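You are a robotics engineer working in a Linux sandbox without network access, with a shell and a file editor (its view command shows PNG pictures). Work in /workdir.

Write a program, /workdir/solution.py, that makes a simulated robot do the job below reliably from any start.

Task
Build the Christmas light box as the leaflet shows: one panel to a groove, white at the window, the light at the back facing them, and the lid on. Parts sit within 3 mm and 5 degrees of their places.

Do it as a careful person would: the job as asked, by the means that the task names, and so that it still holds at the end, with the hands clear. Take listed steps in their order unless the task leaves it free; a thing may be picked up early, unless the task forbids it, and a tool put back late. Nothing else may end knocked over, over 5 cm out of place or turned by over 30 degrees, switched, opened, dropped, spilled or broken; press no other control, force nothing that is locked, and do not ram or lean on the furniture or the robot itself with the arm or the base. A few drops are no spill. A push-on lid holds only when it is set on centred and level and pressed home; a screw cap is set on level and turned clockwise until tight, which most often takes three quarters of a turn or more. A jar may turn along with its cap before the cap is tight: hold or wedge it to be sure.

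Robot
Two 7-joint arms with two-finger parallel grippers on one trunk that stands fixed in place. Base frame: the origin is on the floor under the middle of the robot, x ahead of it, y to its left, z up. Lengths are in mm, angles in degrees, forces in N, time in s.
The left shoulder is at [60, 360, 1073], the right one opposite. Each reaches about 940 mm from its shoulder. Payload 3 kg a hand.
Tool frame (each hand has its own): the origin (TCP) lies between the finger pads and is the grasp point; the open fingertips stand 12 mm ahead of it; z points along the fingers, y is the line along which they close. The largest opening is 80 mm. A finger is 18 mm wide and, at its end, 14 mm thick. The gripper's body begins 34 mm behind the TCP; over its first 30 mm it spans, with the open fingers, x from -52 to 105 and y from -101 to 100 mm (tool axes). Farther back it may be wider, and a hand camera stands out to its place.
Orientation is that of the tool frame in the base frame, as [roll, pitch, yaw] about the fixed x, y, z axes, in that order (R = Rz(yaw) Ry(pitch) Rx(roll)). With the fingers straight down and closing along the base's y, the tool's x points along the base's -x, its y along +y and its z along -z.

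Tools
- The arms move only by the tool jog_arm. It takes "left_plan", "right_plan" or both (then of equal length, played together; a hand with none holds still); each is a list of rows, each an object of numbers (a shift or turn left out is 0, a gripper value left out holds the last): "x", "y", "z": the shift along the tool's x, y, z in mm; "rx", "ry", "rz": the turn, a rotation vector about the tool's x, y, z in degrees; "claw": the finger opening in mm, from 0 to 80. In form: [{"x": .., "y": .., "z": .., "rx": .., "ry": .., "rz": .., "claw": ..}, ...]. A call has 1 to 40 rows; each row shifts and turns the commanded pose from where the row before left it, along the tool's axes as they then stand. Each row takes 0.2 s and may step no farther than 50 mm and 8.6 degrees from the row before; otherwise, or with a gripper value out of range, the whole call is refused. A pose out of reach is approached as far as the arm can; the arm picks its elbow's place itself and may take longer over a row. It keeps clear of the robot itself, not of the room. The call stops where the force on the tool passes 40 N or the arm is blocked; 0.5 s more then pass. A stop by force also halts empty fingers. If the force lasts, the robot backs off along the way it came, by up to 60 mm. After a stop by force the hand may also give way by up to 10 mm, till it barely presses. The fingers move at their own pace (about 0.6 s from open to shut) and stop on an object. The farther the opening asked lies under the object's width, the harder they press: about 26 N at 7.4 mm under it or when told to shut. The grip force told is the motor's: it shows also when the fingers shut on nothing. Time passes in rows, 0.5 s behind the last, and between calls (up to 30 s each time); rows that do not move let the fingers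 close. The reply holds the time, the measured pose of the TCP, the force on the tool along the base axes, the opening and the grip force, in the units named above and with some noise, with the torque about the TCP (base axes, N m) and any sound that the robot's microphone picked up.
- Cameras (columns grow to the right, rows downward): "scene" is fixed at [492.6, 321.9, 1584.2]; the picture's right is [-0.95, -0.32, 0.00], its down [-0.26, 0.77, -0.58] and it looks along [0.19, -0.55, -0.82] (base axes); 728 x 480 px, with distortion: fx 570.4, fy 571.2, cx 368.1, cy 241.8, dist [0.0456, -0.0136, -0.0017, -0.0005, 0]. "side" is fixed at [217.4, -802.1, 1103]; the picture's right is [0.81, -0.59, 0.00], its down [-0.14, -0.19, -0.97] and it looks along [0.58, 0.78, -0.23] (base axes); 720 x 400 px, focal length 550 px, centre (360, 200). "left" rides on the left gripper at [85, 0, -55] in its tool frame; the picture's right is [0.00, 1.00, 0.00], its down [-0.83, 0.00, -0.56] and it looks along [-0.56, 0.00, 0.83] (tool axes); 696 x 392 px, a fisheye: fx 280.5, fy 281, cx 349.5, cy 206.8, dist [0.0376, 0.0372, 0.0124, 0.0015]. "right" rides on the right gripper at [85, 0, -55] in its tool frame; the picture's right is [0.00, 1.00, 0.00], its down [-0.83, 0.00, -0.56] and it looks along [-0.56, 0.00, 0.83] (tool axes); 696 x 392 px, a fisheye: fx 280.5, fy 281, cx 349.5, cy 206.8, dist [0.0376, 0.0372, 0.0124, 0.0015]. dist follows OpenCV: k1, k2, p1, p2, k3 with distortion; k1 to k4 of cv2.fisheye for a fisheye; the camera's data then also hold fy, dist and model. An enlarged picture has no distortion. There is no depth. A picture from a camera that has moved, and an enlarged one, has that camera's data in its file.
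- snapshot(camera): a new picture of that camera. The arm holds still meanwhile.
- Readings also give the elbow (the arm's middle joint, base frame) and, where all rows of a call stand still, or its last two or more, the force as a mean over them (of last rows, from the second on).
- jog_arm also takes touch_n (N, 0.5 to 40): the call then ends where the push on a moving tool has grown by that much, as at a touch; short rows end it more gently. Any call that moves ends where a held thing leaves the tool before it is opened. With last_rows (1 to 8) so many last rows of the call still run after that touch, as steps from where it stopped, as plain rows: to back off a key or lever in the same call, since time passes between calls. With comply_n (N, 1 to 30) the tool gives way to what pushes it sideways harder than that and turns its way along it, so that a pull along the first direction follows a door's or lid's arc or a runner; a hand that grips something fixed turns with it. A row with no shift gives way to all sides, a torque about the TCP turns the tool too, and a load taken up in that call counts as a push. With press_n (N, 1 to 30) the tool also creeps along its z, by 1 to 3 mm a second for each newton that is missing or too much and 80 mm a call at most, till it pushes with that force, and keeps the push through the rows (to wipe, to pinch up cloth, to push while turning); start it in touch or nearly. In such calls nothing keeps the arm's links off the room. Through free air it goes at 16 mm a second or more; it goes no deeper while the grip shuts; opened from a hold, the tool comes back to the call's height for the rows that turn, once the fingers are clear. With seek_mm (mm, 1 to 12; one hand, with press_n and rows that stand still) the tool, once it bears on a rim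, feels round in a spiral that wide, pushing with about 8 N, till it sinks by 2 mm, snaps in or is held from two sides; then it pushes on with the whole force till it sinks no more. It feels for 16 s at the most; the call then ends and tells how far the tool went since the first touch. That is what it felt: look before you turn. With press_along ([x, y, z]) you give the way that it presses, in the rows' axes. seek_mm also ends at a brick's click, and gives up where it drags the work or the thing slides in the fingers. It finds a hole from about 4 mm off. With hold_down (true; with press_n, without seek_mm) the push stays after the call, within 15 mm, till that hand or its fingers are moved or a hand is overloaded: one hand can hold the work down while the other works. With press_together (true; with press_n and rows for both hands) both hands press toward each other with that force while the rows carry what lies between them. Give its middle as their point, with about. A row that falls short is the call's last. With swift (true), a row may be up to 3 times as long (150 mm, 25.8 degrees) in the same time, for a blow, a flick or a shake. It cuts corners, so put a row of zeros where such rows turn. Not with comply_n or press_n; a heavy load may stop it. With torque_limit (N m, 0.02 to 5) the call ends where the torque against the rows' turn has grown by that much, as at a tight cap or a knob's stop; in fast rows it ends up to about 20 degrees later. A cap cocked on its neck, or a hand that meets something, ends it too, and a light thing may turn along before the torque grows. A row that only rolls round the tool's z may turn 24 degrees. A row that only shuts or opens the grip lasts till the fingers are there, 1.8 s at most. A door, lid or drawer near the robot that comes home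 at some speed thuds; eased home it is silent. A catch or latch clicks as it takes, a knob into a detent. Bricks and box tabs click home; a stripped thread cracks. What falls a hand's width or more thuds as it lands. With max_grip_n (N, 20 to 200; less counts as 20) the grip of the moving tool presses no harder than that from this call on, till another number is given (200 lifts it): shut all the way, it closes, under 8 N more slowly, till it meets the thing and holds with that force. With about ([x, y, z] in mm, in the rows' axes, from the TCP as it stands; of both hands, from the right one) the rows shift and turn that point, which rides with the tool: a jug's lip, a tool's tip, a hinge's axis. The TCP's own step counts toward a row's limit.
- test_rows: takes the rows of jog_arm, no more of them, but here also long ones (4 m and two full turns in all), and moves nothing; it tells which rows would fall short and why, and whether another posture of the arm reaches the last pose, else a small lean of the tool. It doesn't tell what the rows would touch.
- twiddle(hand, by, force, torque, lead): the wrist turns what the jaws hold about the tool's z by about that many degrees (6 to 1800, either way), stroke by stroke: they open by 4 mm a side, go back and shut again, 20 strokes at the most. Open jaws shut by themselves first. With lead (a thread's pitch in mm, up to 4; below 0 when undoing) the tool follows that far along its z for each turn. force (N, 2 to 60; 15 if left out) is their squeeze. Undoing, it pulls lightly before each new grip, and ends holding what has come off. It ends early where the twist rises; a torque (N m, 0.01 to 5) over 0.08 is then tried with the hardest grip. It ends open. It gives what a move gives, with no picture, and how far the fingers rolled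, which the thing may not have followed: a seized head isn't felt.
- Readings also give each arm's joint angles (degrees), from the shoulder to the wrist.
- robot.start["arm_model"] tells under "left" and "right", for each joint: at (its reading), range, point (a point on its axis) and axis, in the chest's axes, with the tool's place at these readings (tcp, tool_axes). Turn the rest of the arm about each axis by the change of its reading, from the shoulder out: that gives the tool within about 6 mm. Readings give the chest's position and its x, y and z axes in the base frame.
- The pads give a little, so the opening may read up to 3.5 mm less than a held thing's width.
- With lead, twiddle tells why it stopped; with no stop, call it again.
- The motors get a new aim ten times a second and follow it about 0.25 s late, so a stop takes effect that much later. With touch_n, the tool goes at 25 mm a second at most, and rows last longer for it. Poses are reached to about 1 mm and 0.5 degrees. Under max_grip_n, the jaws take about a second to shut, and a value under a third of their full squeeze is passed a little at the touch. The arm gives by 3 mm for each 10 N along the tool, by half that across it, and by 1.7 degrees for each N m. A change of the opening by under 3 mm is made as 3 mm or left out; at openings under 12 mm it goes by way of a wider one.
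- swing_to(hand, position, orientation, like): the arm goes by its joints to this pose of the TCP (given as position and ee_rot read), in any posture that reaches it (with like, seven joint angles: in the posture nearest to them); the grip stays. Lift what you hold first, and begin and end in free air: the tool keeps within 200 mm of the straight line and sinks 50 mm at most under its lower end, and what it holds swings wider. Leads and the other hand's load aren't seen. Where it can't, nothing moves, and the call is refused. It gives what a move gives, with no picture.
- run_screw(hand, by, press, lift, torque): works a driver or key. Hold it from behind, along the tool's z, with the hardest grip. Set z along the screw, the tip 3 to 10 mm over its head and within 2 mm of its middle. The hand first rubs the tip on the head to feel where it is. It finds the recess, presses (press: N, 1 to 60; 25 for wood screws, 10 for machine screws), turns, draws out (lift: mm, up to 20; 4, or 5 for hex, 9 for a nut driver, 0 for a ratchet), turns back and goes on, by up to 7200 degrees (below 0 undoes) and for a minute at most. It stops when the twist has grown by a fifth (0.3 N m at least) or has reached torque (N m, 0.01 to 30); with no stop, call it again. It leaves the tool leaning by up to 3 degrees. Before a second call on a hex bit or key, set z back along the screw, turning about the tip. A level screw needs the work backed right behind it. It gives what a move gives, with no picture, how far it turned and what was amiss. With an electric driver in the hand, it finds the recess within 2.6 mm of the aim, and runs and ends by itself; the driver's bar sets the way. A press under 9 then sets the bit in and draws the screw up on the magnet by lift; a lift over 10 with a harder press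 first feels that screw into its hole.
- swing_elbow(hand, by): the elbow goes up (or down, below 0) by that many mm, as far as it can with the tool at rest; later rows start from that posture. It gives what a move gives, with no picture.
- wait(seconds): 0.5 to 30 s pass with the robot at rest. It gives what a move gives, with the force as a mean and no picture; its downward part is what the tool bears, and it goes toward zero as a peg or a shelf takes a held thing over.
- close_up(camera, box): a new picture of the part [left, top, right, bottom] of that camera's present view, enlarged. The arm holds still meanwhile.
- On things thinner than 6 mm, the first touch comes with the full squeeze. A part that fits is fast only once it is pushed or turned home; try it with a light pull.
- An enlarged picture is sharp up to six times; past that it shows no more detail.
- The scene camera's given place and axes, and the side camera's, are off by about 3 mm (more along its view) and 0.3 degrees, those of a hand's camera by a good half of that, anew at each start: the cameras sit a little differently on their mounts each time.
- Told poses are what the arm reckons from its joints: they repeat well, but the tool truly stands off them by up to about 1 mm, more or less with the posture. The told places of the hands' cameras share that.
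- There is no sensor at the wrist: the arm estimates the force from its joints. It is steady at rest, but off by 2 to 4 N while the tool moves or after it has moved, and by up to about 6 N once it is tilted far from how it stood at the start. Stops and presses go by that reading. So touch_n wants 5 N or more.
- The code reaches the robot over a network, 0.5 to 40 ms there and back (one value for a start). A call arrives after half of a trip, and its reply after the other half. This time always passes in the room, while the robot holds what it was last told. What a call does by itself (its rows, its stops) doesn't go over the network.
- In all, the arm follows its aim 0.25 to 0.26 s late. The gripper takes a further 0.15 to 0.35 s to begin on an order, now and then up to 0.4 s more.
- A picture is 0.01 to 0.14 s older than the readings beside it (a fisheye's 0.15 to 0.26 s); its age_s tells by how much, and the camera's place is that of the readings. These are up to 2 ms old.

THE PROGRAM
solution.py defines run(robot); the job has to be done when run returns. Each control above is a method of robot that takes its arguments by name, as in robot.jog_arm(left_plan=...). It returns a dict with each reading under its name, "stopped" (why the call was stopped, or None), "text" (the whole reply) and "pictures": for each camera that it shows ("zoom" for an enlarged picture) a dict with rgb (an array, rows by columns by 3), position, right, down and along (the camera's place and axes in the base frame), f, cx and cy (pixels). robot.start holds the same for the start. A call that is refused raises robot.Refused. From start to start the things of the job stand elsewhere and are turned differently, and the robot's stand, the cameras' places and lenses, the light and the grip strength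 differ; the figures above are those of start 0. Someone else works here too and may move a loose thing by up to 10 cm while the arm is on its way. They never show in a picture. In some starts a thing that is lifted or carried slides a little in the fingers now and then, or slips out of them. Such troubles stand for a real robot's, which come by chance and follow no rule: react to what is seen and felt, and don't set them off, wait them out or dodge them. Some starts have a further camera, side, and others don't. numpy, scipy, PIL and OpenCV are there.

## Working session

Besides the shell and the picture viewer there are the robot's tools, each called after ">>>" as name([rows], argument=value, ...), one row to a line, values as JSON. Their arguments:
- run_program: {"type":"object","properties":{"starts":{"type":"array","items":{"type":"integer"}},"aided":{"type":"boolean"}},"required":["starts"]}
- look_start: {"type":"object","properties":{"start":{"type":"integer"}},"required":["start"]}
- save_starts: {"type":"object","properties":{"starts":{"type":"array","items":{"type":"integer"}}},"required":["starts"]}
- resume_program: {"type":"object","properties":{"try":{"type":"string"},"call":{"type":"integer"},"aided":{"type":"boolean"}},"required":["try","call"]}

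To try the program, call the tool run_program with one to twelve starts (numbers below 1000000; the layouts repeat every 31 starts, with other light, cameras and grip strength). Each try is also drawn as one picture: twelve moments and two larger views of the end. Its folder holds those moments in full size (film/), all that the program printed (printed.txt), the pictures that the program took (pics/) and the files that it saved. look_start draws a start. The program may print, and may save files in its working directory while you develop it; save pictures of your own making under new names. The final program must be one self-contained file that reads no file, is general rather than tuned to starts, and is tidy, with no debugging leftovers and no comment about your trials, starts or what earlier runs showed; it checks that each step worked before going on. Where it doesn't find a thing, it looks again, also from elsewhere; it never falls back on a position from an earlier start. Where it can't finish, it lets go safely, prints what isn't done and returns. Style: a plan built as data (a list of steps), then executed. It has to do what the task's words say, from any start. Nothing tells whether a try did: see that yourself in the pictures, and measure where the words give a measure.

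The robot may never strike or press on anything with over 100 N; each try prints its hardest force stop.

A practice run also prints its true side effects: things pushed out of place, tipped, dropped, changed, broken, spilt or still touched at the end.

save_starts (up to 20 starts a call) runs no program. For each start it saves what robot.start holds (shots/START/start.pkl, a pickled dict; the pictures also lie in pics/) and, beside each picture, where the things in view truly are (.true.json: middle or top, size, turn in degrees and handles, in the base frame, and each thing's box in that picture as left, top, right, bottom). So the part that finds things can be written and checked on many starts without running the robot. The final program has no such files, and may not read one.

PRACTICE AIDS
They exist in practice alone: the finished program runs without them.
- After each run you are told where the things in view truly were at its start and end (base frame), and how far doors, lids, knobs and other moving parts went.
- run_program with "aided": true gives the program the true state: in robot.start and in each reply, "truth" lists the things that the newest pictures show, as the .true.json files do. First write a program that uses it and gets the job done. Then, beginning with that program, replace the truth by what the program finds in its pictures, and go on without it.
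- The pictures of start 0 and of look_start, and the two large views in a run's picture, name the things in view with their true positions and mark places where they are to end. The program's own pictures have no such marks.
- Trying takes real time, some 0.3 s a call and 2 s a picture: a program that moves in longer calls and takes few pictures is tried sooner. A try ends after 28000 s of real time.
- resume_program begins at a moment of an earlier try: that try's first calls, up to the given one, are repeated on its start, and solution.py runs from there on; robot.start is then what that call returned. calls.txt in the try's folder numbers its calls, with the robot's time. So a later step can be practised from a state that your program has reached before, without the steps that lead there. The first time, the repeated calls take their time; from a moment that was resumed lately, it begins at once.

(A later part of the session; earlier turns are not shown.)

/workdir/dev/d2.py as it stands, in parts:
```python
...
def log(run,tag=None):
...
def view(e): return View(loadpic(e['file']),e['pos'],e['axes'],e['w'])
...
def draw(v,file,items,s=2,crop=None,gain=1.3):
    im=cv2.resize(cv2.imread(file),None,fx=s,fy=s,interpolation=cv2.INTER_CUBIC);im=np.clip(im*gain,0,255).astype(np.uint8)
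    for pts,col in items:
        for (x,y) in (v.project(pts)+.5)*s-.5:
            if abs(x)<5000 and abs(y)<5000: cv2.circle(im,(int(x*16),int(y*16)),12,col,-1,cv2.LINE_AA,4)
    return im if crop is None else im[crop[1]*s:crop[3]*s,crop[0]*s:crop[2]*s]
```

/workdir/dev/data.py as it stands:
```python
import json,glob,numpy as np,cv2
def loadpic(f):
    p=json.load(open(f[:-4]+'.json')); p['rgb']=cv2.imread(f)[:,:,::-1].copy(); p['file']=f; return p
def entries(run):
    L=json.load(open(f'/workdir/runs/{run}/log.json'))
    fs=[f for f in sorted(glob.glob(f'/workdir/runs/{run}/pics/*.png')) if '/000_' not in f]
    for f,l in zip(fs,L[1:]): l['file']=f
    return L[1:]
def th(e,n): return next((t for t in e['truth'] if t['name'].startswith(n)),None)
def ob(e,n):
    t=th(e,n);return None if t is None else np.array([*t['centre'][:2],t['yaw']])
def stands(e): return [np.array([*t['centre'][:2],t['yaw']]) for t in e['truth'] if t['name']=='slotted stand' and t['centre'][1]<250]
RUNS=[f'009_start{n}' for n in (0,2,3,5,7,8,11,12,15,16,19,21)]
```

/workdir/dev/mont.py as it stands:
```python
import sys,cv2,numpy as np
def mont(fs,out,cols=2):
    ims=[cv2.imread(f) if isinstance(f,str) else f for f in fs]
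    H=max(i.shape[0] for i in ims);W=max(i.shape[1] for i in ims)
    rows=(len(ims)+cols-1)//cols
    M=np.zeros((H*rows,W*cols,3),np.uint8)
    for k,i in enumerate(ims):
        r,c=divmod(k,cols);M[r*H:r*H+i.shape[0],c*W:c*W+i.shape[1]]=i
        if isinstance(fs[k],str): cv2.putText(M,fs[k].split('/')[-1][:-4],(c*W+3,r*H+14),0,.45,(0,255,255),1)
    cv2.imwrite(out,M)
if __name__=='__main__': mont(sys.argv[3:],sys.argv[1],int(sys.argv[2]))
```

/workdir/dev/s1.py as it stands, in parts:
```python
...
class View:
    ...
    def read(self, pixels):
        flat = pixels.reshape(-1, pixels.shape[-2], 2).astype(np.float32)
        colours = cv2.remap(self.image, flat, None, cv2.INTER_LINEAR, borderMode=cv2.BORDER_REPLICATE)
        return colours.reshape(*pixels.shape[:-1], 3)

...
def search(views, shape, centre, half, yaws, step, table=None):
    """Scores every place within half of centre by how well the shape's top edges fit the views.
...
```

>>> run_program(starts=[2,8,34,35,36,40,41,44,45,47,49,51], aided=true)

```text
start 2: the program ran to its end; ended at 214 s after 137 calls; force stops 0; side effects: none; picture: runs/014_start2/film.png
truly, at the start (base frame, mm): light box case middle [808.0, -201.0, 789.0], turned -148.0 degrees; white snowman panel middle [639.0, 29.0, 793.0], turned -96.0 degrees; green fir panel middle [784.0, -376.0, 793.0], turned -88.0 degrees; red cottage panel middle [653.0, -380.0, 793.0], turned -88.0 degrees; gold deer panel middle [771.0, 16.0, 793.0], turned -96.0 degrees; teal forest panel middle [705.0, 23.0, 793.0], turned -96.0 degrees; purple mountain panel middle [719.0, -378.0, 793.0], turned -88.0 degrees; blue sky panel middle [836.0, 10.0, 793.0], turned -96.0 degrees; light panel middle [853.0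, -374.0, 793.0], turned -88.0 degrees; red light box lid middle [634.0, -207.0, 757.0], turned -94.0 degrees; slotted stand middle [740.0, 19.0, 750.0], turned -96.0 degrees; model lamp post middle [675.0, 180.0, 775.0], turned -90.0 degrees; gold tree middle [745.0, 180.0, 777.0], turned -90.0 degrees; tiny present middle [610.0, 180.0, 754.0], turned -90.0 degrees; snowman figure middle [680.0, 255.0, 770.0], turned -90.0 degrees; red roof middle [840.0, 165.0, 774.0], turned -90.0 degrees
truly, at the end (base frame, mm): light box case middle [807.0, -201.0, 789.0], turned -148.0 degrees; white snowman panel middle [784.0, -163.0, 791.0], turned -148.0 degrees; green fir panel middle [777.0, -376.0, 793.0], turned -88.0 degrees; red cottage panel middle [647.0, -381.0, 793.0], turned -88.0 degrees; gold deer panel middle [712.0, 13.0, 793.0], turned -96.0 degrees; teal forest panel middle [647.0, 19.0, 793.0], turned -96.0 degrees; purple mountain panel middle [711.0, -378.0, 793.0], turned -88.0 degrees; blue sky panel middle [777.0, 7.0, 793.0], turned -96.0 degrees; light panel middle [847.0, -374.0, 793.0], turned -88.0 degrees; red light box lid middle [634.0, -207.0, 757.0], turned -94.0 degrees; slotted stand middle [747.0, -377.0, 750.0], turned -88.0 degrees; low wall middle [707.0, 625.0, 774.0], turned -90.0 degrees
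Setback while trying to put the white snowman panel in: the panel turned in the fingers.
Setback while trying to put the white snowman panel in: stopped in row 5 (right hand): the held thing left the tool; the commanded pose is now the measured one.
Setback while trying to put the white snowman panel in: the fingers closed to 0.0 mm, not on the 2.0 mm expected.
Setback while trying to put the white snowman panel in: the fingers closed to 0.0 mm, not on the 2.0 mm expected.
Setback while trying to put the white snowman panel in: the fingers closed to 0.0 mm, not on the 2.0 mm expected.
Setback while trying to put the white snowman panel in: the fingers closed to 0.0 mm, not on the 2.0 mm expected.
Not done: put the white snowman panel in; see the white snowman panel in its groove; put the green fir panel in; see the green fir panel in its groove; put the red cottage panel in; see the red cottage panel in its groove; put the gold deer panel in; see the gold deer panel in its groove; put the teal forest panel in; see the teal forest panel in its groove; put the purple mountain panel in; see the purple mountain panel in its groove; put the blue sky panel in; see the blue sky panel in its groove; put the light panel in; see the light panel in its groove; put the lid on; see the lid on the case.

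start 8: the program ran to its end; ended at 289 s after 256 calls; force stops 0; side effects: none; picture: runs/014_start8/film.png
truly, at the start (base frame, mm): light box case middle [812.0, -147.0, 789.0], turned -78.0 degrees; white snowman panel middle [672.0, 48.0, 793.0], turned -86.0 degrees; green fir panel middle [755.0, -332.0, 793.0], turned -97.0 degrees; red cottage panel middle [624.0, -315.0, 793.0], turned -97.0 degrees; gold deer panel middle [804.0, 56.0, 793.0], turned -86.0 degrees; teal forest panel middle [738.0, 52.0, 793.0], turned -86.0 degrees; purple mountain panel middle [690.0, -324.0, 793.0], turned -97.0 degrees; blue sky panel middle [870.0, 60.0, 793.0], turned -86.0 degrees; light panel middle [823.0, -341.0, 793.0], turned -97.0 degrees; red light box lid middle [633.0, -115.0, 757.0], turned 12.0 degrees; slotted stand middle [725.0, -328.0, 750.0], turned -97.0 degrees; tiny present middle [610.0, 230.0, 754.0], turned -90.0 degrees; model lamp post middle [675.0, 230.0, 775.0], turned -90.0 degrees; battery tea light middle [610.0, 300.0, 760.0], turned -90.0 degrees; snowman figure middle [680.0, 305.0, 770.0], turned -90.0 degrees; gold tree middle [745.0, 230.0, 777.0], turned -90.0 degrees
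truly, at the end (base frame, mm): light box case middle [787.0, -157.0, 789.0], turned -88.0 degrees; white snowman panel middle [742.0, -159.0, 791.0], turned -88.0 degrees; green fir panel middle [754.0, -158.0, 791.0], turned -88.0 degrees; red cottage panel middle [766.0, -158.0, 791.0], turned -88.0 degrees; gold deer panel middle [778.0, -158.0, 791.0], turned -88.0 degrees; teal forest panel middle [790.0, -158.0, 791.0], turned -88.0 degrees; purple mountain panel middle [802.0, -156.0, 791.0], turned -88.0 degrees; blue sky panel middle [814.0, -156.0, 791.0], turned -88.0 degrees; light panel middle [831.0, -155.0, 791.0], turned -88.0 degrees; red light box lid middle [787.0, -157.0, 844.0], turned 92.0 degrees; slotted stand middle [724.0, -328.0, 750.0], turned -97.0 degrees; low wall middle [707.0, 675.0, 774.0], turned -90.0 degrees
The light box is built.

start 34: the program ran to its end; ended at 316 s after 277 calls; force stops 0; side effects: none; picture: runs/014_start34/film.png
truly, at the start (base frame, mm): light box case middle [800.0, -165.0, 789.0], turned -90.0 degrees; white snowman panel middle [589.0, 16.0, 793.0], turned -96.0 degrees; green fir panel middle [753.0, -368.0, 793.0], turned -93.0 degrees; red cottage panel middle [621.0, -361.0, 793.0], turned -93.0 degrees; gold deer panel middle [720.0, 2.0, 793.0], turned -96.0 degrees; teal forest panel middle [654.0, 9.0, 793.0], turned -96.0 degrees; purple mountain panel middle [687.0, -365.0, 793.0], turned -93.0 degrees; blue sky panel middle [785.0, -5.0, 793.0], turned -96.0 degrees; light panel middle [822.0, -372.0, 793.0], turned -93.0 degrees; red light box lid middle [640.0, -177.0, 757.0], turned 18.0 degrees; slotted stand middle [690.0, 5.0, 750.0], turned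 -96.0 degrees; model lamp post middle [675.0, 230.0, 775.0], turned -90.0 degrees; tiny present middle [610.0, 230.0, 754.0], turned -90.0 degrees; gold tree middle [745.0, 230.0, 777.0], turned -90.0 degrees; slotted stand middle [723.0, -367.0, 750.0], turned -93.0 degrees; red roof middle [840.0, 215.0, 774.0], turned -90.0 degrees
truly, at the end (base frame, mm): light box case middle [798.0, -170.0, 789.0], turned -90.0 degrees; white snowman panel middle [753.0, -170.0, 791.0], turned -90.0 degrees; green fir panel middle [765.0, -170.0, 791.0], turned -90.0 degrees; red cottage panel middle [777.0, -170.0, 791.0], turned -90.0 degrees; gold deer panel middle [790.0, -170.0, 791.0], turned -90.0 degrees; teal forest panel middle [801.0, -170.0, 791.0], turned -90.0 degrees; purple mountain panel middle [813.0, -170.0, 791.0], turned -90.0 degrees; blue sky panel middle [825.0, -170.0, 791.0], turned -90.0 degrees; light panel middle [842.0, -170.0, 791.0], turned -90.0 degrees; red light box lid middle [798.0, -171.0, 844.0], turned 90.0 degrees; slotted stand middle [725.0, -367.0, 750.0], turned -93.0 degrees; low wall middle [707.0, 675.0, 774.0], turned -90.0 degrees
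Setback while trying to put the purple mountain panel in: stopped in row 4 (right hand): the held thing left the tool; the commanded pose is now the measured one.
Setback while trying to put the lid on: stopped in row 7 (right hand): the held thing left the tool; the commanded pose is now the measured one.
The light box is built.

start 35: the program ran to its end; ended at 299 s after 261 calls; force stops 0; side effects: none; picture: runs/014_start35/film.png
truly, at the start (base frame, mm): light box case middle [796.0, -161.0, 789.0], turned -94.0 degrees; white snowman panel middle [626.0, 2.0, 793.0], turned -71.0 degrees; green fir panel middle [802.0, -328.0, 793.0], turned -92.0 degrees; red cottage panel middle [670.0, -323.0, 793.0], turned -92.0 degrees; gold deer panel middle [750.0, 46.0, 793.0], turned -71.0 degrees; teal forest panel middle [688.0, 24.0, 793.0], turned -71.0 degrees; purple mountain panel middle [736.0, -325.0, 793.0], turned -92.0 degrees; blue sky panel middle [812.0, 67.0, 793.0], turned -71.0 degrees; light panel middle [870.0, -330.0, 793.0], turned -92.0 degrees; red light box lid middle [640.0, -165.0, 757.0], turned -90.0 degrees; low wall middle [707.0, 675.0, 774.0], turned -90.0 degrees; battery tea light middle [610.0, 300.0, 760.0], turned -90.0 degrees; slotted stand middle [771.0, -327.0, 750.0], turned -92.0 degrees
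truly, at the end (base frame, mm): light box case middle [796.0, -167.0, 789.0], turned -94.0 degrees; white snowman panel middle [750.0, -163.0, 791.0], turned -94.0 degrees; green fir panel middle [763.0, -165.0, 791.0], turned -94.0 degrees; red cottage panel middle [775.0, -165.0, 791.0], turned -94.0 degrees; gold deer panel middle [786.0, -166.0, 791.0], turned -94.0 degrees; teal forest panel middle [798.0, -166.0, 791.0], turned -94.0 degrees; purple mountain panel middle [810.0, -167.0, 791.0], turned -94.0 degrees; blue sky panel middle [822.0, -168.0, 791.0], turned -94.0 degrees; light panel middle [839.0, -169.0, 791.0], turned -94.0 degrees; red light box lid middle [795.0, -167.0, 844.0], turned -94.0 degrees; low wall middle [707.0, 675.0, 774.0], turned -90.0 degrees; slotted stand middle [771.0, -328.0, 750.0], turned -92.0 degrees; battery tea light middle [610.0, 300.0, 760.0], turned -90.0 degrees
The light box is built.

start 36: the program ran to its end; ended at 343 s after 256 calls; force stops 0; side effects: none; picture: runs/014_start36/film.png
truly, at the start (base frame, mm): light box case middle [799.0, -140.0, 789.0], turned 85.0 degrees; white snowman panel middle [648.0, 50.0, 793.0], turned -87.0 degrees; green fir panel middle [711.0, -305.0, 793.0], turned -86.0 degrees; red cottage panel middle [579.0, -314.0, 793.0], turned -86.0 degrees; gold deer panel middle [780.0, 56.0, 793.0], turned -87.0 degrees; teal forest panel middle [714.0, 53.0, 793.0], turned -87.0 degrees; purple mountain panel middle [645.0, -310.0, 793.0], turned -86.0 degrees; blue sky panel middle [846.0, 60.0, 793.0], turned -87.0 degrees; light panel middle [779.0, -301.0, 793.0], turned -86.0 degrees; red light box lid middle [633.0, -123.0, 757.0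], turned -90.0 degrees; slotted stand middle [750.0, 55.0, 750.0], turned -87.0 degrees; slotted stand middle [681.0, -308.0, 750.0], turned -86.0 degrees; model lamp post middle [675.0, 280.0, 775.0], turned -90.0 degrees; gold tree middle [745.0, 280.0, 777.0], turned -90.0 degrees; tiny present middle [610.0, 280.0, 754.0], turned -90.0 degrees; red roof middle [840.0, 265.0, 774.0], turned -90.0 degrees
truly, at the end (base frame, mm): light box case middle [762.0, -141.0, 789.0], turned 101.0 degrees; white snowman panel middle [807.0, -133.0, 791.0], turned 101.0 degrees; green fir panel middle [795.0, -135.0, 791.0], turned 101.0 degrees; red cottage panel middle [782.0, -137.0, 791.0], turned 101.0 degrees; gold deer panel middle [771.0, -139.0, 791.0], turned 101.0 degrees; teal forest panel middle [759.0, -142.0, 791.0], turned 101.0 degrees; purple mountain panel middle [747.0, -144.0, 791.0], turned 101.0 degrees; blue sky panel middle [735.0, -146.0, 791.0], turned 100.0 degrees; light panel middle [720.0, -149.0, 791.0], turned 101.0 degrees; red light box lid middle [762.0, -142.0, 844.0], turned -79.0 degrees; slotted stand middle [680.0, -308.0, 750.0], turned -86.0 degrees; battery tea light middle [610.0, 350.0, 760.0], turned -90.0 degrees
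The light box is built.

start 40: the program ran to its end; ended at 253 s after 231 calls; force stops 0; side effects: none; picture: runs/014_start40/film.png
truly, at the start (base frame, mm): light box case middle [795.0, -169.0, 789.0], turned -89.0 degrees; white snowman panel middle [575.0, 3.0, 793.0], turned -93.0 degrees; green fir panel middle [722.0, -371.0, 793.0], turned -103.0 degrees; red cottage panel middle [593.0, -340.0, 793.0], turned -103.0 degrees; gold deer panel middle [707.0, -4.0, 793.0], turned -93.0 degrees; teal forest panel middle [641.0, 0.0, 793.0], turned -93.0 degrees; purple mountain panel middle [658.0, -356.0, 793.0], turned -103.0 degrees; blue sky panel middle [772.0, -7.0, 793.0], turned -93.0 degrees; light panel middle [788.0, -387.0, 793.0], turned -103.0 degrees; red light box lid middle [634.0, -173.0, 757.0], turned -93.0 degrees; slotted stand middle [676.0, -2.0, 750.0], turned -93.0 degrees; tiny present middle [610.0, 230.0, 754.0], turned -90.0 degrees; model lamp post middle [675.0, 230.0, 775.0], turned -90.0 degrees; battery tea light middle [610.0, 300.0, 760.0], turned -90.0 degrees; gold tree middle [745.0, 230.0, 777.0], turned -90.0 degrees; snowman figure middle [680.0, 305.0, 770.0], turned -90.0 degrees
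truly, at the end (base frame, mm): light box case middle [795.0, -172.0, 789.0], turned -88.0 degrees; white snowman panel middle [750.0, -173.0, 791.0], turned -88.0 degrees; green fir panel middle [762.0, -173.0, 791.0], turned -88.0 degrees; red cottage panel middle [774.0, -173.0, 791.0], turned -88.0 degrees; gold deer panel middle [786.0, -172.0, 791.0], turned -88.0 degrees; teal forest panel middle [798.0, -171.0, 791.0], turned -88.0 degrees; purple mountain panel middle [810.0, -171.0, 791.0], turned -88.0 degrees; blue sky panel middle [822.0, -171.0, 791.0], turned -88.0 degrees; light panel middle [838.0, -169.0, 791.0], turned -88.0 degrees; red light box lid middle [795.0, -172.0, 844.0], turned -87.0 degrees; slotted stand middle [690.0, -363.0, 750.0], turned -104.0 degrees; low wall middle [707.0, 675.0, 774.0], turned -90.0 degrees
The light box is built.

start 41: the program ran to its end; ended at 272 s after 253 calls; force stops 0; side effects: none; picture: runs/014_start41/film.png
truly, at the start (base frame, mm): light box case middle [795.0, -157.0, 789.0], turned -84.0 degrees; white snowman panel middle [581.0, 23.0, 793.0], turned -90.0 degrees; green fir panel middle [709.0, -371.0, 793.0], turned -94.0 degrees; red cottage panel middle [577.0, -360.0, 793.0], turned -94.0 degrees; gold deer panel middle [713.0, 23.0, 793.0], turned -90.0 degrees; teal forest panel middle [647.0, 23.0, 793.0], turned -90.0 degrees; purple mountain panel middle [643.0, -365.0, 793.0], turned -94.0 degrees; blue sky panel middle [779.0, 24.0, 793.0], turned -90.0 degrees; light panel middle [777.0, -376.0, 793.0], turned -94.0 degrees; red light box lid middle [638.0, -179.0, 757.0], turned -97.0 degrees; model lamp post middle [675.0, 230.0, 775.0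], turned -90.0 degrees; slotted stand middle [683.0, 23.0, 750.0], turned -90.0 degrees; gold tree middle [745.0, 230.0, 777.0], turned -90.0 degrees; tiny present middle [610.0, 230.0, 754.0], turned -90.0 degrees; slotted stand middle [679.0, -368.0, 750.0], turned -94.0 degrees; snowman figure middle [680.0, 305.0, 770.0], turned -90.0 degrees
truly, at the end (base frame, mm): light box case middle [789.0, -160.0, 789.0], turned -87.0 degrees; white snowman panel middle [744.0, -162.0, 791.0], turned -87.0 degrees; green fir panel middle [756.0, -162.0, 791.0], turned -87.0 degrees; red cottage panel middle [768.0, -161.0, 791.0], turned -87.0 degrees; gold deer panel middle [780.0, -160.0, 791.0], turned -87.0 degrees; teal forest panel middle [792.0, -160.0, 791.0], turned -87.0 degrees; purple mountain panel middle [804.0, -159.0, 791.0], turned -87.0 degrees; blue sky panel middle [816.0, -160.0, 791.0], turned -88.0 degrees; light panel middle [832.0, -158.0, 791.0], turned -87.0 degrees; red light box lid middle [788.0, -160.0, 844.0], turned -87.0 degrees; slotted stand middle [677.0, -368.0, 750.0], turned -95.0 degrees; low wall middle [707.0, 675.0, 774.0], turned -90.0 degrees
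The light box is built.

start 44: the program ran to its end; ended at 304 s after 266 calls; force stops 0; side effects: none; picture: runs/014_start44/film.png
truly, at the start (base frame, mm): light box case middle [812.0, -146.0, 789.0], turned -97.0 degrees; white snowman panel middle [635.0, 75.0, 793.0], turned -104.0 degrees; green fir panel middle [783.0, -347.0, 793.0], turned -85.0 degrees; red cottage panel middle [651.0, -357.0, 793.0], turned -85.0 degrees; gold deer panel middle [763.0, 43.0, 793.0], turned -104.0 degrees; teal forest panel middle [699.0, 59.0, 793.0], turned -104.0 degrees; purple mountain panel middle [717.0, -352.0, 793.0], turned -85.0 degrees; blue sky panel middle [827.0, 27.0, 793.0], turned -104.0 degrees; light panel middle [851.0, -342.0, 793.0], turned -85.0 degrees; red light box lid middle [633.0, -153.0, 757.0], turned 107.0 degrees; slotted stand middle [753.0, -349.0, 750.0], turned -85.0 degrees; low wall middle [707.0, 675.0, 774.0], turned -90.0 degrees
truly, at the end (base frame, mm): light box case middle [783.0, -133.0, 789.0], turned -97.0 degrees; white snowman panel middle [739.0, -127.0, 791.0], turned -97.0 degrees; green fir panel middle [751.0, -129.0, 791.0], turned -97.0 degrees; red cottage panel middle [763.0, -130.0, 791.0], turned -97.0 degrees; gold deer panel middle [775.0, -131.0, 791.0], turned -97.0 degrees; teal forest panel middle [787.0, -133.0, 791.0], turned -97.0 degrees; purple mountain panel middle [798.0, -134.0, 791.0], turned -97.0 degrees; blue sky panel middle [810.0, -136.0, 791.0], turned -97.0 degrees; light panel middle [826.0, -138.0, 791.0], turned -97.0 degrees; red light box lid middle [783.0, -132.0, 844.0], turned 83.0 degrees; slotted stand middle [753.0, -349.0, 750.0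], turned -85.0 degrees; low wall middle [707.0, 675.0, 774.0], turned -90.0 degrees
Setback while trying to bring the case within reach: the hand met something on its way down to the case.
The light box is built.

start 45: the program ran to its end; ended at 343 s after 260 calls; force stops 0; side effects: none; picture: runs/014_start45/film.png
truly, at the start (base frame, mm): light box case middle [781.0, -190.0, 789.0], turned 78.0 degrees; white snowman panel middle [605.0, 34.0, 793.0], turned -95.0 degrees; green fir panel middle [766.0, -361.0, 793.0], turned -87.0 degrees; red cottage panel middle [634.0, -368.0, 793.0], turned -87.0 degrees; gold deer panel middle [737.0, 22.0, 793.0], turned -95.0 degrees; teal forest panel middle [671.0, 28.0, 793.0], turned -95.0 degrees; purple mountain panel middle [700.0, -365.0, 793.0], turned -87.0 degrees; blue sky panel middle [802.0, 16.0, 793.0], turned -95.0 degrees; light panel middle [834.0, -358.0, 793.0], turned -87.0 degrees; red light box lid middle [605.0, -182.0, 757.0], turned -95.0 degrees; slotted stand middle [707.0, 25.0, 750.0], turned -95.0 degrees; slotted stand middle [735.0, -363.0, 750.0], turned -87.0 degrees; model lamp post middle [675.0, 230.0, 775.0], turned -90.0 degrees; tiny present middle [610.0, 230.0, 754.0], turned -90.0 degrees; gold tree middle [745.0, 230.0, 777.0], turned -90.0 degrees
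truly, at the end (base frame, mm): light box case middle [770.0, -189.0, 789.0], turned 93.0 degrees; white snowman panel middle [815.0, -187.0, 791.0], turned 92.0 degrees; green fir panel middle [803.0, -187.0, 791.0], turned 92.0 degrees; red cottage panel middle [791.0, -189.0, 791.0], turned 93.0 degrees; gold deer panel middle [778.0, -189.0, 791.0], turned 93.0 degrees; teal forest panel middle [767.0, -190.0, 791.0], turned 93.0 degrees; purple mountain panel middle [755.0, -190.0, 791.0], turned 93.0 degrees; blue sky panel middle [743.0, -191.0, 791.0], turned 92.0 degrees; light panel middle [727.0, -192.0, 791.0], turned 93.0 degrees; red light box lid middle [770.0, -190.0, 844.0], turned -88.0 degrees; slotted stand middle [737.0, -363.0, 750.0], turned -87.0 degrees; low wall middle [707.0, 675.0, 774.0], turned -90.0 degrees
The light box is built.

start 47: the program ran to its end; ended at 294 s after 263 calls; force stops 0; side effects: none; picture: runs/014_start47/film.png
truly, at the start (base frame, mm): light box case middle [840.0, -178.0, 789.0], turned -90.0 degrees; white snowman panel middle [649.0, 32.0, 793.0], turned -87.0 degrees; green fir panel middle [737.0, -371.0, 793.0], turned -97.0 degrees; red cottage panel middle [606.0, -355.0, 793.0], turned -97.0 degrees; gold deer panel middle [781.0, 38.0, 793.0], turned -87.0 degrees; teal forest panel middle [715.0, 35.0, 793.0], turned -87.0 degrees; purple mountain panel middle [672.0, -363.0, 793.0], turned -97.0 degrees; blue sky panel middle [847.0, 41.0, 793.0], turned -87.0 degrees; light panel middle [805.0, -380.0, 793.0], turned -97.0 degrees; red light box lid middle [689.0, -156.0, 757.0], turned -73.0 degrees; slotted stand middle [707.0, -368.0, 750.0], turned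 -97.0 degrees; low wall middle [707.0, 675.0, 774.0], turned -90.0 degrees; battery tea light middle [610.0, 300.0, 760.0], turned -90.0 degrees; low wall middle [753.0, 675.0, 774.0], turned -90.0 degrees; wall stand middle [730.0, 675.0, 749.0], turned -90.0 degrees; snowman figure middle [680.0, 305.0, 770.0], turned -90.0 degrees
truly, at the end (base frame, mm): light box case middle [802.0, -188.0, 789.0], turned -100.0 degrees; white snowman panel middle [757.0, -180.0, 791.0], turned -100.0 degrees; green fir panel middle [769.0, -182.0, 791.0], turned -100.0 degrees; red cottage panel middle [782.0, -184.0, 791.0], turned -100.0 degrees; gold deer panel middle [793.0, -186.0, 791.0], turned -100.0 degrees; teal forest panel middle [805.0, -188.0, 791.0], turned -100.0 degrees; purple mountain panel middle [817.0, -190.0, 791.0], turned -100.0 degrees; blue sky panel middle [828.0, -192.0, 791.0], turned -100.0 degrees; light panel middle [844.0, -195.0, 791.0], turned -100.0 degrees; red light box lid middle [801.0, -187.0, 844.0], turned -100.0 degrees; slotted stand middle [707.0, -368.0, 750.0], turned -97.0 degrees; low wall middle [707.0, 675.0, 774.0], turned -90.0 degrees; battery tea light middle [610.0, 300.0, 760.0], turned -90.0 degrees; low wall middle [753.0, 675.0, 774.0], turned -90.0 degrees; wall stand middle [730.0, 675.0, 749.0], turned -90.0 degrees; snowman figure middle [680.0, 305.0, 770.0], turned -90.0 degrees
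The light box is built.

start 49: the program ran to its end; ended at 275 s after 247 calls; force stops 0; side effects: none; picture: runs/014_start49/film.png
truly, at the start (base frame, mm): light box case middle [790.0, -141.0, 789.0], turned -105.0 degrees; white snowman panel middle [644.0, 42.0, 793.0], turned -90.0 degrees; green fir panel middle [710.0, -349.0, 793.0], turned -84.0 degrees; red cottage panel middle [579.0, -362.0, 793.0], turned -84.0 degrees; gold deer panel middle [776.0, 41.0, 793.0], turned -90.0 degrees; teal forest panel middle [710.0, 42.0, 793.0], turned -90.0 degrees; purple mountain panel middle [645.0, -356.0, 793.0], turned -84.0 degrees; blue sky panel middle [842.0, 41.0, 793.0], turned -90.0 degrees; light panel middle [779.0, -342.0, 793.0], turned -84.0 degrees; red light box lid middle [617.0, -150.0, 757.0], turned -85.0 degrees; slotted stand middle [680.0, -352.0, 750.0], turned -84.0 degrees; tiny present middle [610.0, 230.0, 754.0], turned -90.0 degrees; model lamp post middle [675.0, 230.0, 775.0], turned -90.0 degrees; slotted stand middle [745.0, 42.0, 750.0], turned -90.0 degrees
truly, at the end (base frame, mm): light box case middle [787.0, -146.0, 789.0], turned -104.0 degrees; white snowman panel middle [744.0, -134.0, 791.0], turned -105.0 degrees; green fir panel middle [756.0, -137.0, 791.0], turned -105.0 degrees; red cottage panel middle [767.0, -140.0, 791.0], turned -104.0 degrees; gold deer panel middle [779.0, -143.0, 791.0], turned -104.0 degrees; teal forest panel middle [790.0, -147.0, 791.0], turned -104.0 degrees; purple mountain panel middle [801.0, -149.0, 791.0], turned -104.0 degrees; blue sky panel middle [813.0, -152.0, 791.0], turned -105.0 degrees; light panel middle [830.0, -156.0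, 791.0], turned -104.0 degrees; red light box lid middle [787.0, -145.0, 844.0], turned -104.0 degrees; slotted stand middle [682.0, -352.0, 750.0], turned -84.0 degrees; low wall middle [707.0, 675.0, 774.0], turned -90.0 degrees
The light box is built.

start 51: the program ran to its end; ended at 289 s after 256 calls; force stops 0; side effects: none; picture: runs/014_start51/film.png
truly, at the start (base frame, mm): light box case middle [797.0, -145.0, 789.0], turned -82.0 degrees; white snowman panel middle [620.0, 85.0, 793.0], turned -106.0 degrees; green fir panel middle [751.0, -348.0, 793.0], turned -96.0 degrees; red cottage panel middle [620.0, -334.0, 793.0], turned -96.0 degrees; gold deer panel middle [747.0, 48.0, 793.0], turned -106.0 degrees; teal forest panel middle [683.0, 66.0, 793.0], turned -106.0 degrees; purple mountain panel middle [686.0, -341.0, 793.0], turned -96.0 degrees; blue sky panel middle [810.0, 30.0, 793.0], turned -106.0 degrees; light panel middle [819.0, -356.0, 793.0], turned -96.0 degrees; red light box lid middle [634.0, -145.0, 757.0], turned -87.0 degrees; slotted stand middle [718.0, 56.0, 750.0], turned -106.0 degrees; slotted stand middle [721.0, -345.0, 750.0], turned -96.0 degrees; tiny present middle [610.0, 230.0, 754.0], turned -90.0 degrees; model lamp post middle [675.0, 230.0, 775.0], turned -90.0 degrees; gold tree middle [745.0, 230.0, 777.0], turned -90.0 degrees; battery tea light middle [610.0, 300.0, 760.0], turned -90.0 degrees
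truly, at the end (base frame, mm): light box case middle [785.0, -154.0, 789.0], turned -86.0 degrees; white snowman panel middle [740.0, -156.0, 791.0], turned -86.0 degrees; green fir panel middle [751.0, -155.0, 791.0], turned -86.0 degrees; red cottage panel middle [764.0, -155.0, 791.0], turned -86.0 degrees; gold deer panel middle [776.0, -154.0, 791.0], turned -86.0 degrees; teal forest panel middle [788.0, -153.0, 791.0], turned -86.0 degrees; purple mountain panel middle [800.0, -152.0, 791.0], turned -86.0 degrees; blue sky panel middle [812.0, -151.0, 791.0], turned -86.0 degrees; light panel middle [828.0, -150.0, 791.0], turned -86.0 degrees; red light box lid middle [784.0, -154.0, 844.0], turned -86.0 degrees; slotted stand middle [721.0, -345.0, 750.0], turned -96.0 degrees; low wall middle [707.0, 675.0, 774.0], turned -90.0 degrees
The light box is built.
```

```bash
cd /workdir; sed -n 12,40p runs/014_start2/notes.txt | cut -c1-210; echo; grep -h "  far" runs/014_*/notes.txt | awk '{print $4}' | sort -n | awk '{a[NR]=$1} END{print NR, a[int(NR*.5)], a[int(NR*.9)], a[int(NR*.97)], a[NR-3],a[NR-2],a[NR-1],a[NR]}'; grep -h -B3 -A3 "STOP stopped in row . (right hand): the held" runs/014_start34/notes.txt | cut -c1-230;  grep -h -B3 -A4 "SETBACK" runs/014_start44/notes.txt | cut -c1-230
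```

```text
 27    43   track left stand [739.7  18.2 -95.6] moved [-0.4 -0.6  0.1] err [-0.3 -0.8  0.4] dz -0.9 0.98
 34    53   track left stand [682.6  15.3 -95.6] moved [2.5 1.5 0.1] err [-0.4 -0.7  0.4] dz -1.2 0.99
 34    53 put the white snowman panel in
 36    55   track left stand [682.1  16.2 -95.6] moved [-0.5  0.9  0. ] err [-0.9  0.2  0.4] dz -1.8 0.99
 44    65   held white slid [0.4 2.2 2.3] [ 0.3  0.5 -0.1] 0.8366139 err [-1.3  1.4  2.5] tilt 3.5/4
 44    65   track case [ 807.8 -200.3 -148.4] moved [-1.2  0.6  0.1] err [-0.2  0.7 -0.4] dz -1.2 0.90
 48    66   held white slid [0.3 2.3 2. ] [ 0.2  0.4 -0.2] 0.8143975 err [-1.   0.9  1.7] tilt 4.2/4
 48    66   track case [ 807.7 -200.1 -148.4] moved [-0.1  0.2  0. ] err [-0.3  0.9 -0.4] dz -1.5 0.91
 50    69   far 5.82 tilt 4
 50    69 SETBACK the panel turned in the fingers
 53    72 STOP stopped in row 5 (right hand): the held thing left the tool; the commanded pose is now the measured one [736.2, -209.3, 1054.4] [1.1, 0.8, -0.2] 0.00
 53    72 TEXT ['heard: thud']
 53    72 SETBACK stopped in row 5 (right hand): the held thing left the tool; the commanded pose is now the measured one
 70    98   track left stand [682.2  15.4 -95.6] moved [ 0.1 -0.4 -0. ] err [-0.8 -0.6  0.4] dz -1.2 0.99
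 73   103 SETBACK the fingers closed to 0.0 mm, not on the 2.0 mm expected
 90   132   track left stand [681.8  15.7 -95.6] moved [-0.7 -0.3  0. ] err [-1.2 -0.3  0.4] dz -1.5 0.99
 93   137 SETBACK the fingers closed to 0.0 mm, not on the 2.0 mm expected
110   166   track left stand [682.3  15.5 -95.5] moved [-0.1 -0.1  0.1] err [-0.7 -0.5  0.5] dz -1.6 0.99
113   171 SETBACK the fingers closed to 0.0 mm, not on the 2.0 mm expected
130   200   track left stand [682.   15.8 -95.6] moved [-0.2  0.  -0. ] err [-1.  -0.2  0.4] dz -1.0 1.00
133   204 SETBACK the fingers closed to 0.0 mm, not on the 2.0 mm expected
133   204 let go
136   210 push the right stand back
136   210 push the left stand back
136   210 withdraw the hand
137   214 END

265 0.21 0.53 0.77 0.90 1.00 1.00 5.82
136   142   filling 0.84 true [-1.   0.2  0. ] tilt 0
136   142 put the purple mountain panel in
138   145   track right stand [ 724.1 -369.   -93.2] moved [ 0.6 -0.1  0. ] err [ 1.1 -2.  -0.2] dz 3.2 0.99
142   151 STOP stopped in row 4 (right hand): the held thing left the tool; the commanded pose is now the measured one [691.2, -366.6, 915.8] [-0.2, 1.2, -1.4] 0.00
142   151 SETBACK stopped in row 4 (right hand): the held thing left the tool; the commanded pose is now the measured one
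159   178   track right stand [ 723.9 -368.6  -93.4] moved [ 1.8 -0.5 -0. ] err [ 0.9 -1.6 -0.4] dz 3.3 0.97
167   187   held purpl slid [ 0.8 -0.9 -3.6] [-0.   0.1 -0. ] 0.9464175 err [ 2.1 -0.3 -3. ] tilt 3.8/4
--
231   247   track case [ 799.3 -172.5  -89.9] moved [ 0.1  0.  -0. ] err [ 1.3 -2.5  0.1] dz 3.0 0.94
233   248   track case [ 798.8 -172.4  -89.9] moved [-0.5  0.1  0. ] err [ 0.8 -2.4  0.1] dz 2.4 0.90
235   252   track lid [ 639.2 -177.6 -162.1] moved [ 0.   1.4 -0. ] err [-0.8 -0.6 -0.1] dz 2.3 1.00
239   258 STOP stopped in row 7 (right hand): the held thing left the tool; the commanded pose is now the measured one [638.9, -177.1, 874.5] [-0.7, -0.9, -2.6] 0.00
239   258 SETBACK stopped in row 7 (right hand): the held thing left the tool; the commanded pose is now the measured one
256   284   track case [ 799.  -172.4  -90. ] moved [ 1.4 -0.6 -0.1] err [ 1.  -2.4  0. ] dz 3.2 0.94
258   286   track case [ 798.1 -171.9  -89.9] moved [-0.9  0.5  0.1] err [ 0.1 -1.9  0.1] dz 2.5 0.91
 14    21   plan case (array([-15.,   0.,  -5.]), (0, -54, 832, 0, 0, 4)) front 537.00
 16    26   track case [ 808.9 -143.7  -97.4] moved [-3.4  3.3 -0.1] err [ 22.9 -14.7  -0.4] dz -0.9 0.90
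 18    29 STOP stopped in row 3 (right hand): the force on the tool changed by as much as was asked; the commanded pose now l [754.7, -136.8, 849.9] [-0.1, 0.0, 0.7] 35.80
 18    29 SETBACK the hand met something on its way down to the case
 35    56   track case [ 787.3 -128.9  -97.5] moved [0.9 1.1 0.1] err [ 1.3  0.1 -0.5] dz -1.3 0.97
 35    56   track case [ 787.4 -128.9  -97.4] moved [0. 0. 0.] err [ 1.4  0.1 -0.4] dz -1.3 0.97
 35    56 bring the right stand within reach
 35    56 bring the left stand within reach
```

```bash
cd /workdir; cat > dev/t18.py <<'E'
import re,glob,sys,numpy as np
np.set_printoptions(precision=2,suppress=True,linewidth=200)
R=[];L=[]
for f in sorted(glob.glob(f'runs/{sys.argv[1]}_*/notes.txt')):
    ls=open(f).read().split('\n')
    for i,l in enumerate(ls):
        if '  held ' in l and 'err' in l:
            g=[np.array(x.split(),float) for x in re.findall(r'\[([^\]]*)\]',l)];sh=float(re.search(r'\] ([\d.]+) err',l)[1])
            R.append([*g[0],*g[1],sh,*g[2]]);L.append(f[5:-10]+l)
R=np.array(R);print(len(R),'mean',R.mean(0),'\nsd',R.std(0),'\nmax',np.abs(R).max(0),'minshare',np.sort(R[:,6])[:8])
for r,l in zip(R,L):
    if abs(r[0])>2.5 or abs(r[2])>3.5 or abs(r[4])>1.5 or r[6]<0.7: print(l[:170])
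E
python dev/t18.py 014; grep -h "track.*stand" runs/014_*/notes.txt | awk '{print $NF}' | sort -n | head -5; grep -h "track case" runs/014_*/notes.txt | awk '{print $NF}' | sort -n | head -5;  grep -h "track lid" runs/014_*/notes.txt | awk '{print $NF}' | sort -n | head -5; grep -h "filling" runs/014_*/notes.txt | awk '{print $4}' | sort -n | head -5
```

```text
180 mean [-0.35 -0.1  -0.92 -0.01 -0.14  0.06  0.93  0.32 -0.11 -0.9 ] 
sd [0.57 1.24 1.57 0.12 0.27 0.11 0.07 1.09 1.3  1.56] 
max [1.5 2.3 3.6 0.5 1.5 0.3 1.  3.4 2.8 3.8] minshare [0.73 0.74 0.75 0.75 0.76 0.77 0.78 0.79]
014_start34 74    85   held red c slid [-0.6 -0.9 -3.6] [ 0.  0. -0.] 0.9835306 err [ 1.7 -1.4 -3.5] tilt 3.6/4
014_start34167   187   held purpl slid [ 0.8 -0.9 -3.6] [-0.   0.1 -0. ] 0.9464175 err [ 2.1 -0.3 -3. ] tilt 3.8/4
014_start8 44    64   held white slid [ 1.   1.8 -3.6] [ 0.  -0.   0.1] 0.82269764 err [-0.1  1.4 -3.6] tilt 4.1/4
014_start8 48    65   held white slid [ 0.9  1.5 -3.6] [ 0.  -0.1  0.2] 0.8081376 err [-0.4  1.3 -3.5] tilt 4.1/4
0.94
0.94
0.94
0.95
0.95
0.78
0.81
0.82
0.83
0.83
0.75
0.75
0.84
0.85
0.96
0.70
0.77
0.78
0.79
0.80
```

```bash
cd /workdir/dev; cat > t16.py <<'E'
from d2 import *
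L=log('014_start2')
ims=[]
for e in L:
    if e['tag']=='look' and e['call'] in (43,47,50,44,48,46,42):
        v=view(e);print(e['call'],e['file'],v.image.shape,v.focal)
        if v.centre[1]<0: ims.append(draw(v,e['file'],[],s=1))
mont(ims,'/tmp/a.png',3)
E
python t16.py
```

```text
42 /workdir/runs/014_start2/pics/052_zoom.png (696, 696, 3) [360. 360.]
43 /workdir/runs/014_start2/pics/053_zoom.png (696, 696, 3) [979.8 979.8]
44 /workdir/runs/014_start2/pics/054_zoom.png (696, 696, 3) [948.7 948.7]
46 /workdir/runs/014_start2/pics/056_zoom.png (696, 696, 3) [360. 360.]
47 /workdir/runs/014_start2/pics/057_zoom.png (696, 696, 3) [979.8 979.8]
48 /workdir/runs/014_start2/pics/058_zoom.png (696, 696, 3) [948.7 948.7]
50 /workdir/runs/014_start2/pics/060_zoom.png (696, 696, 3) [979.8 979.8]
```

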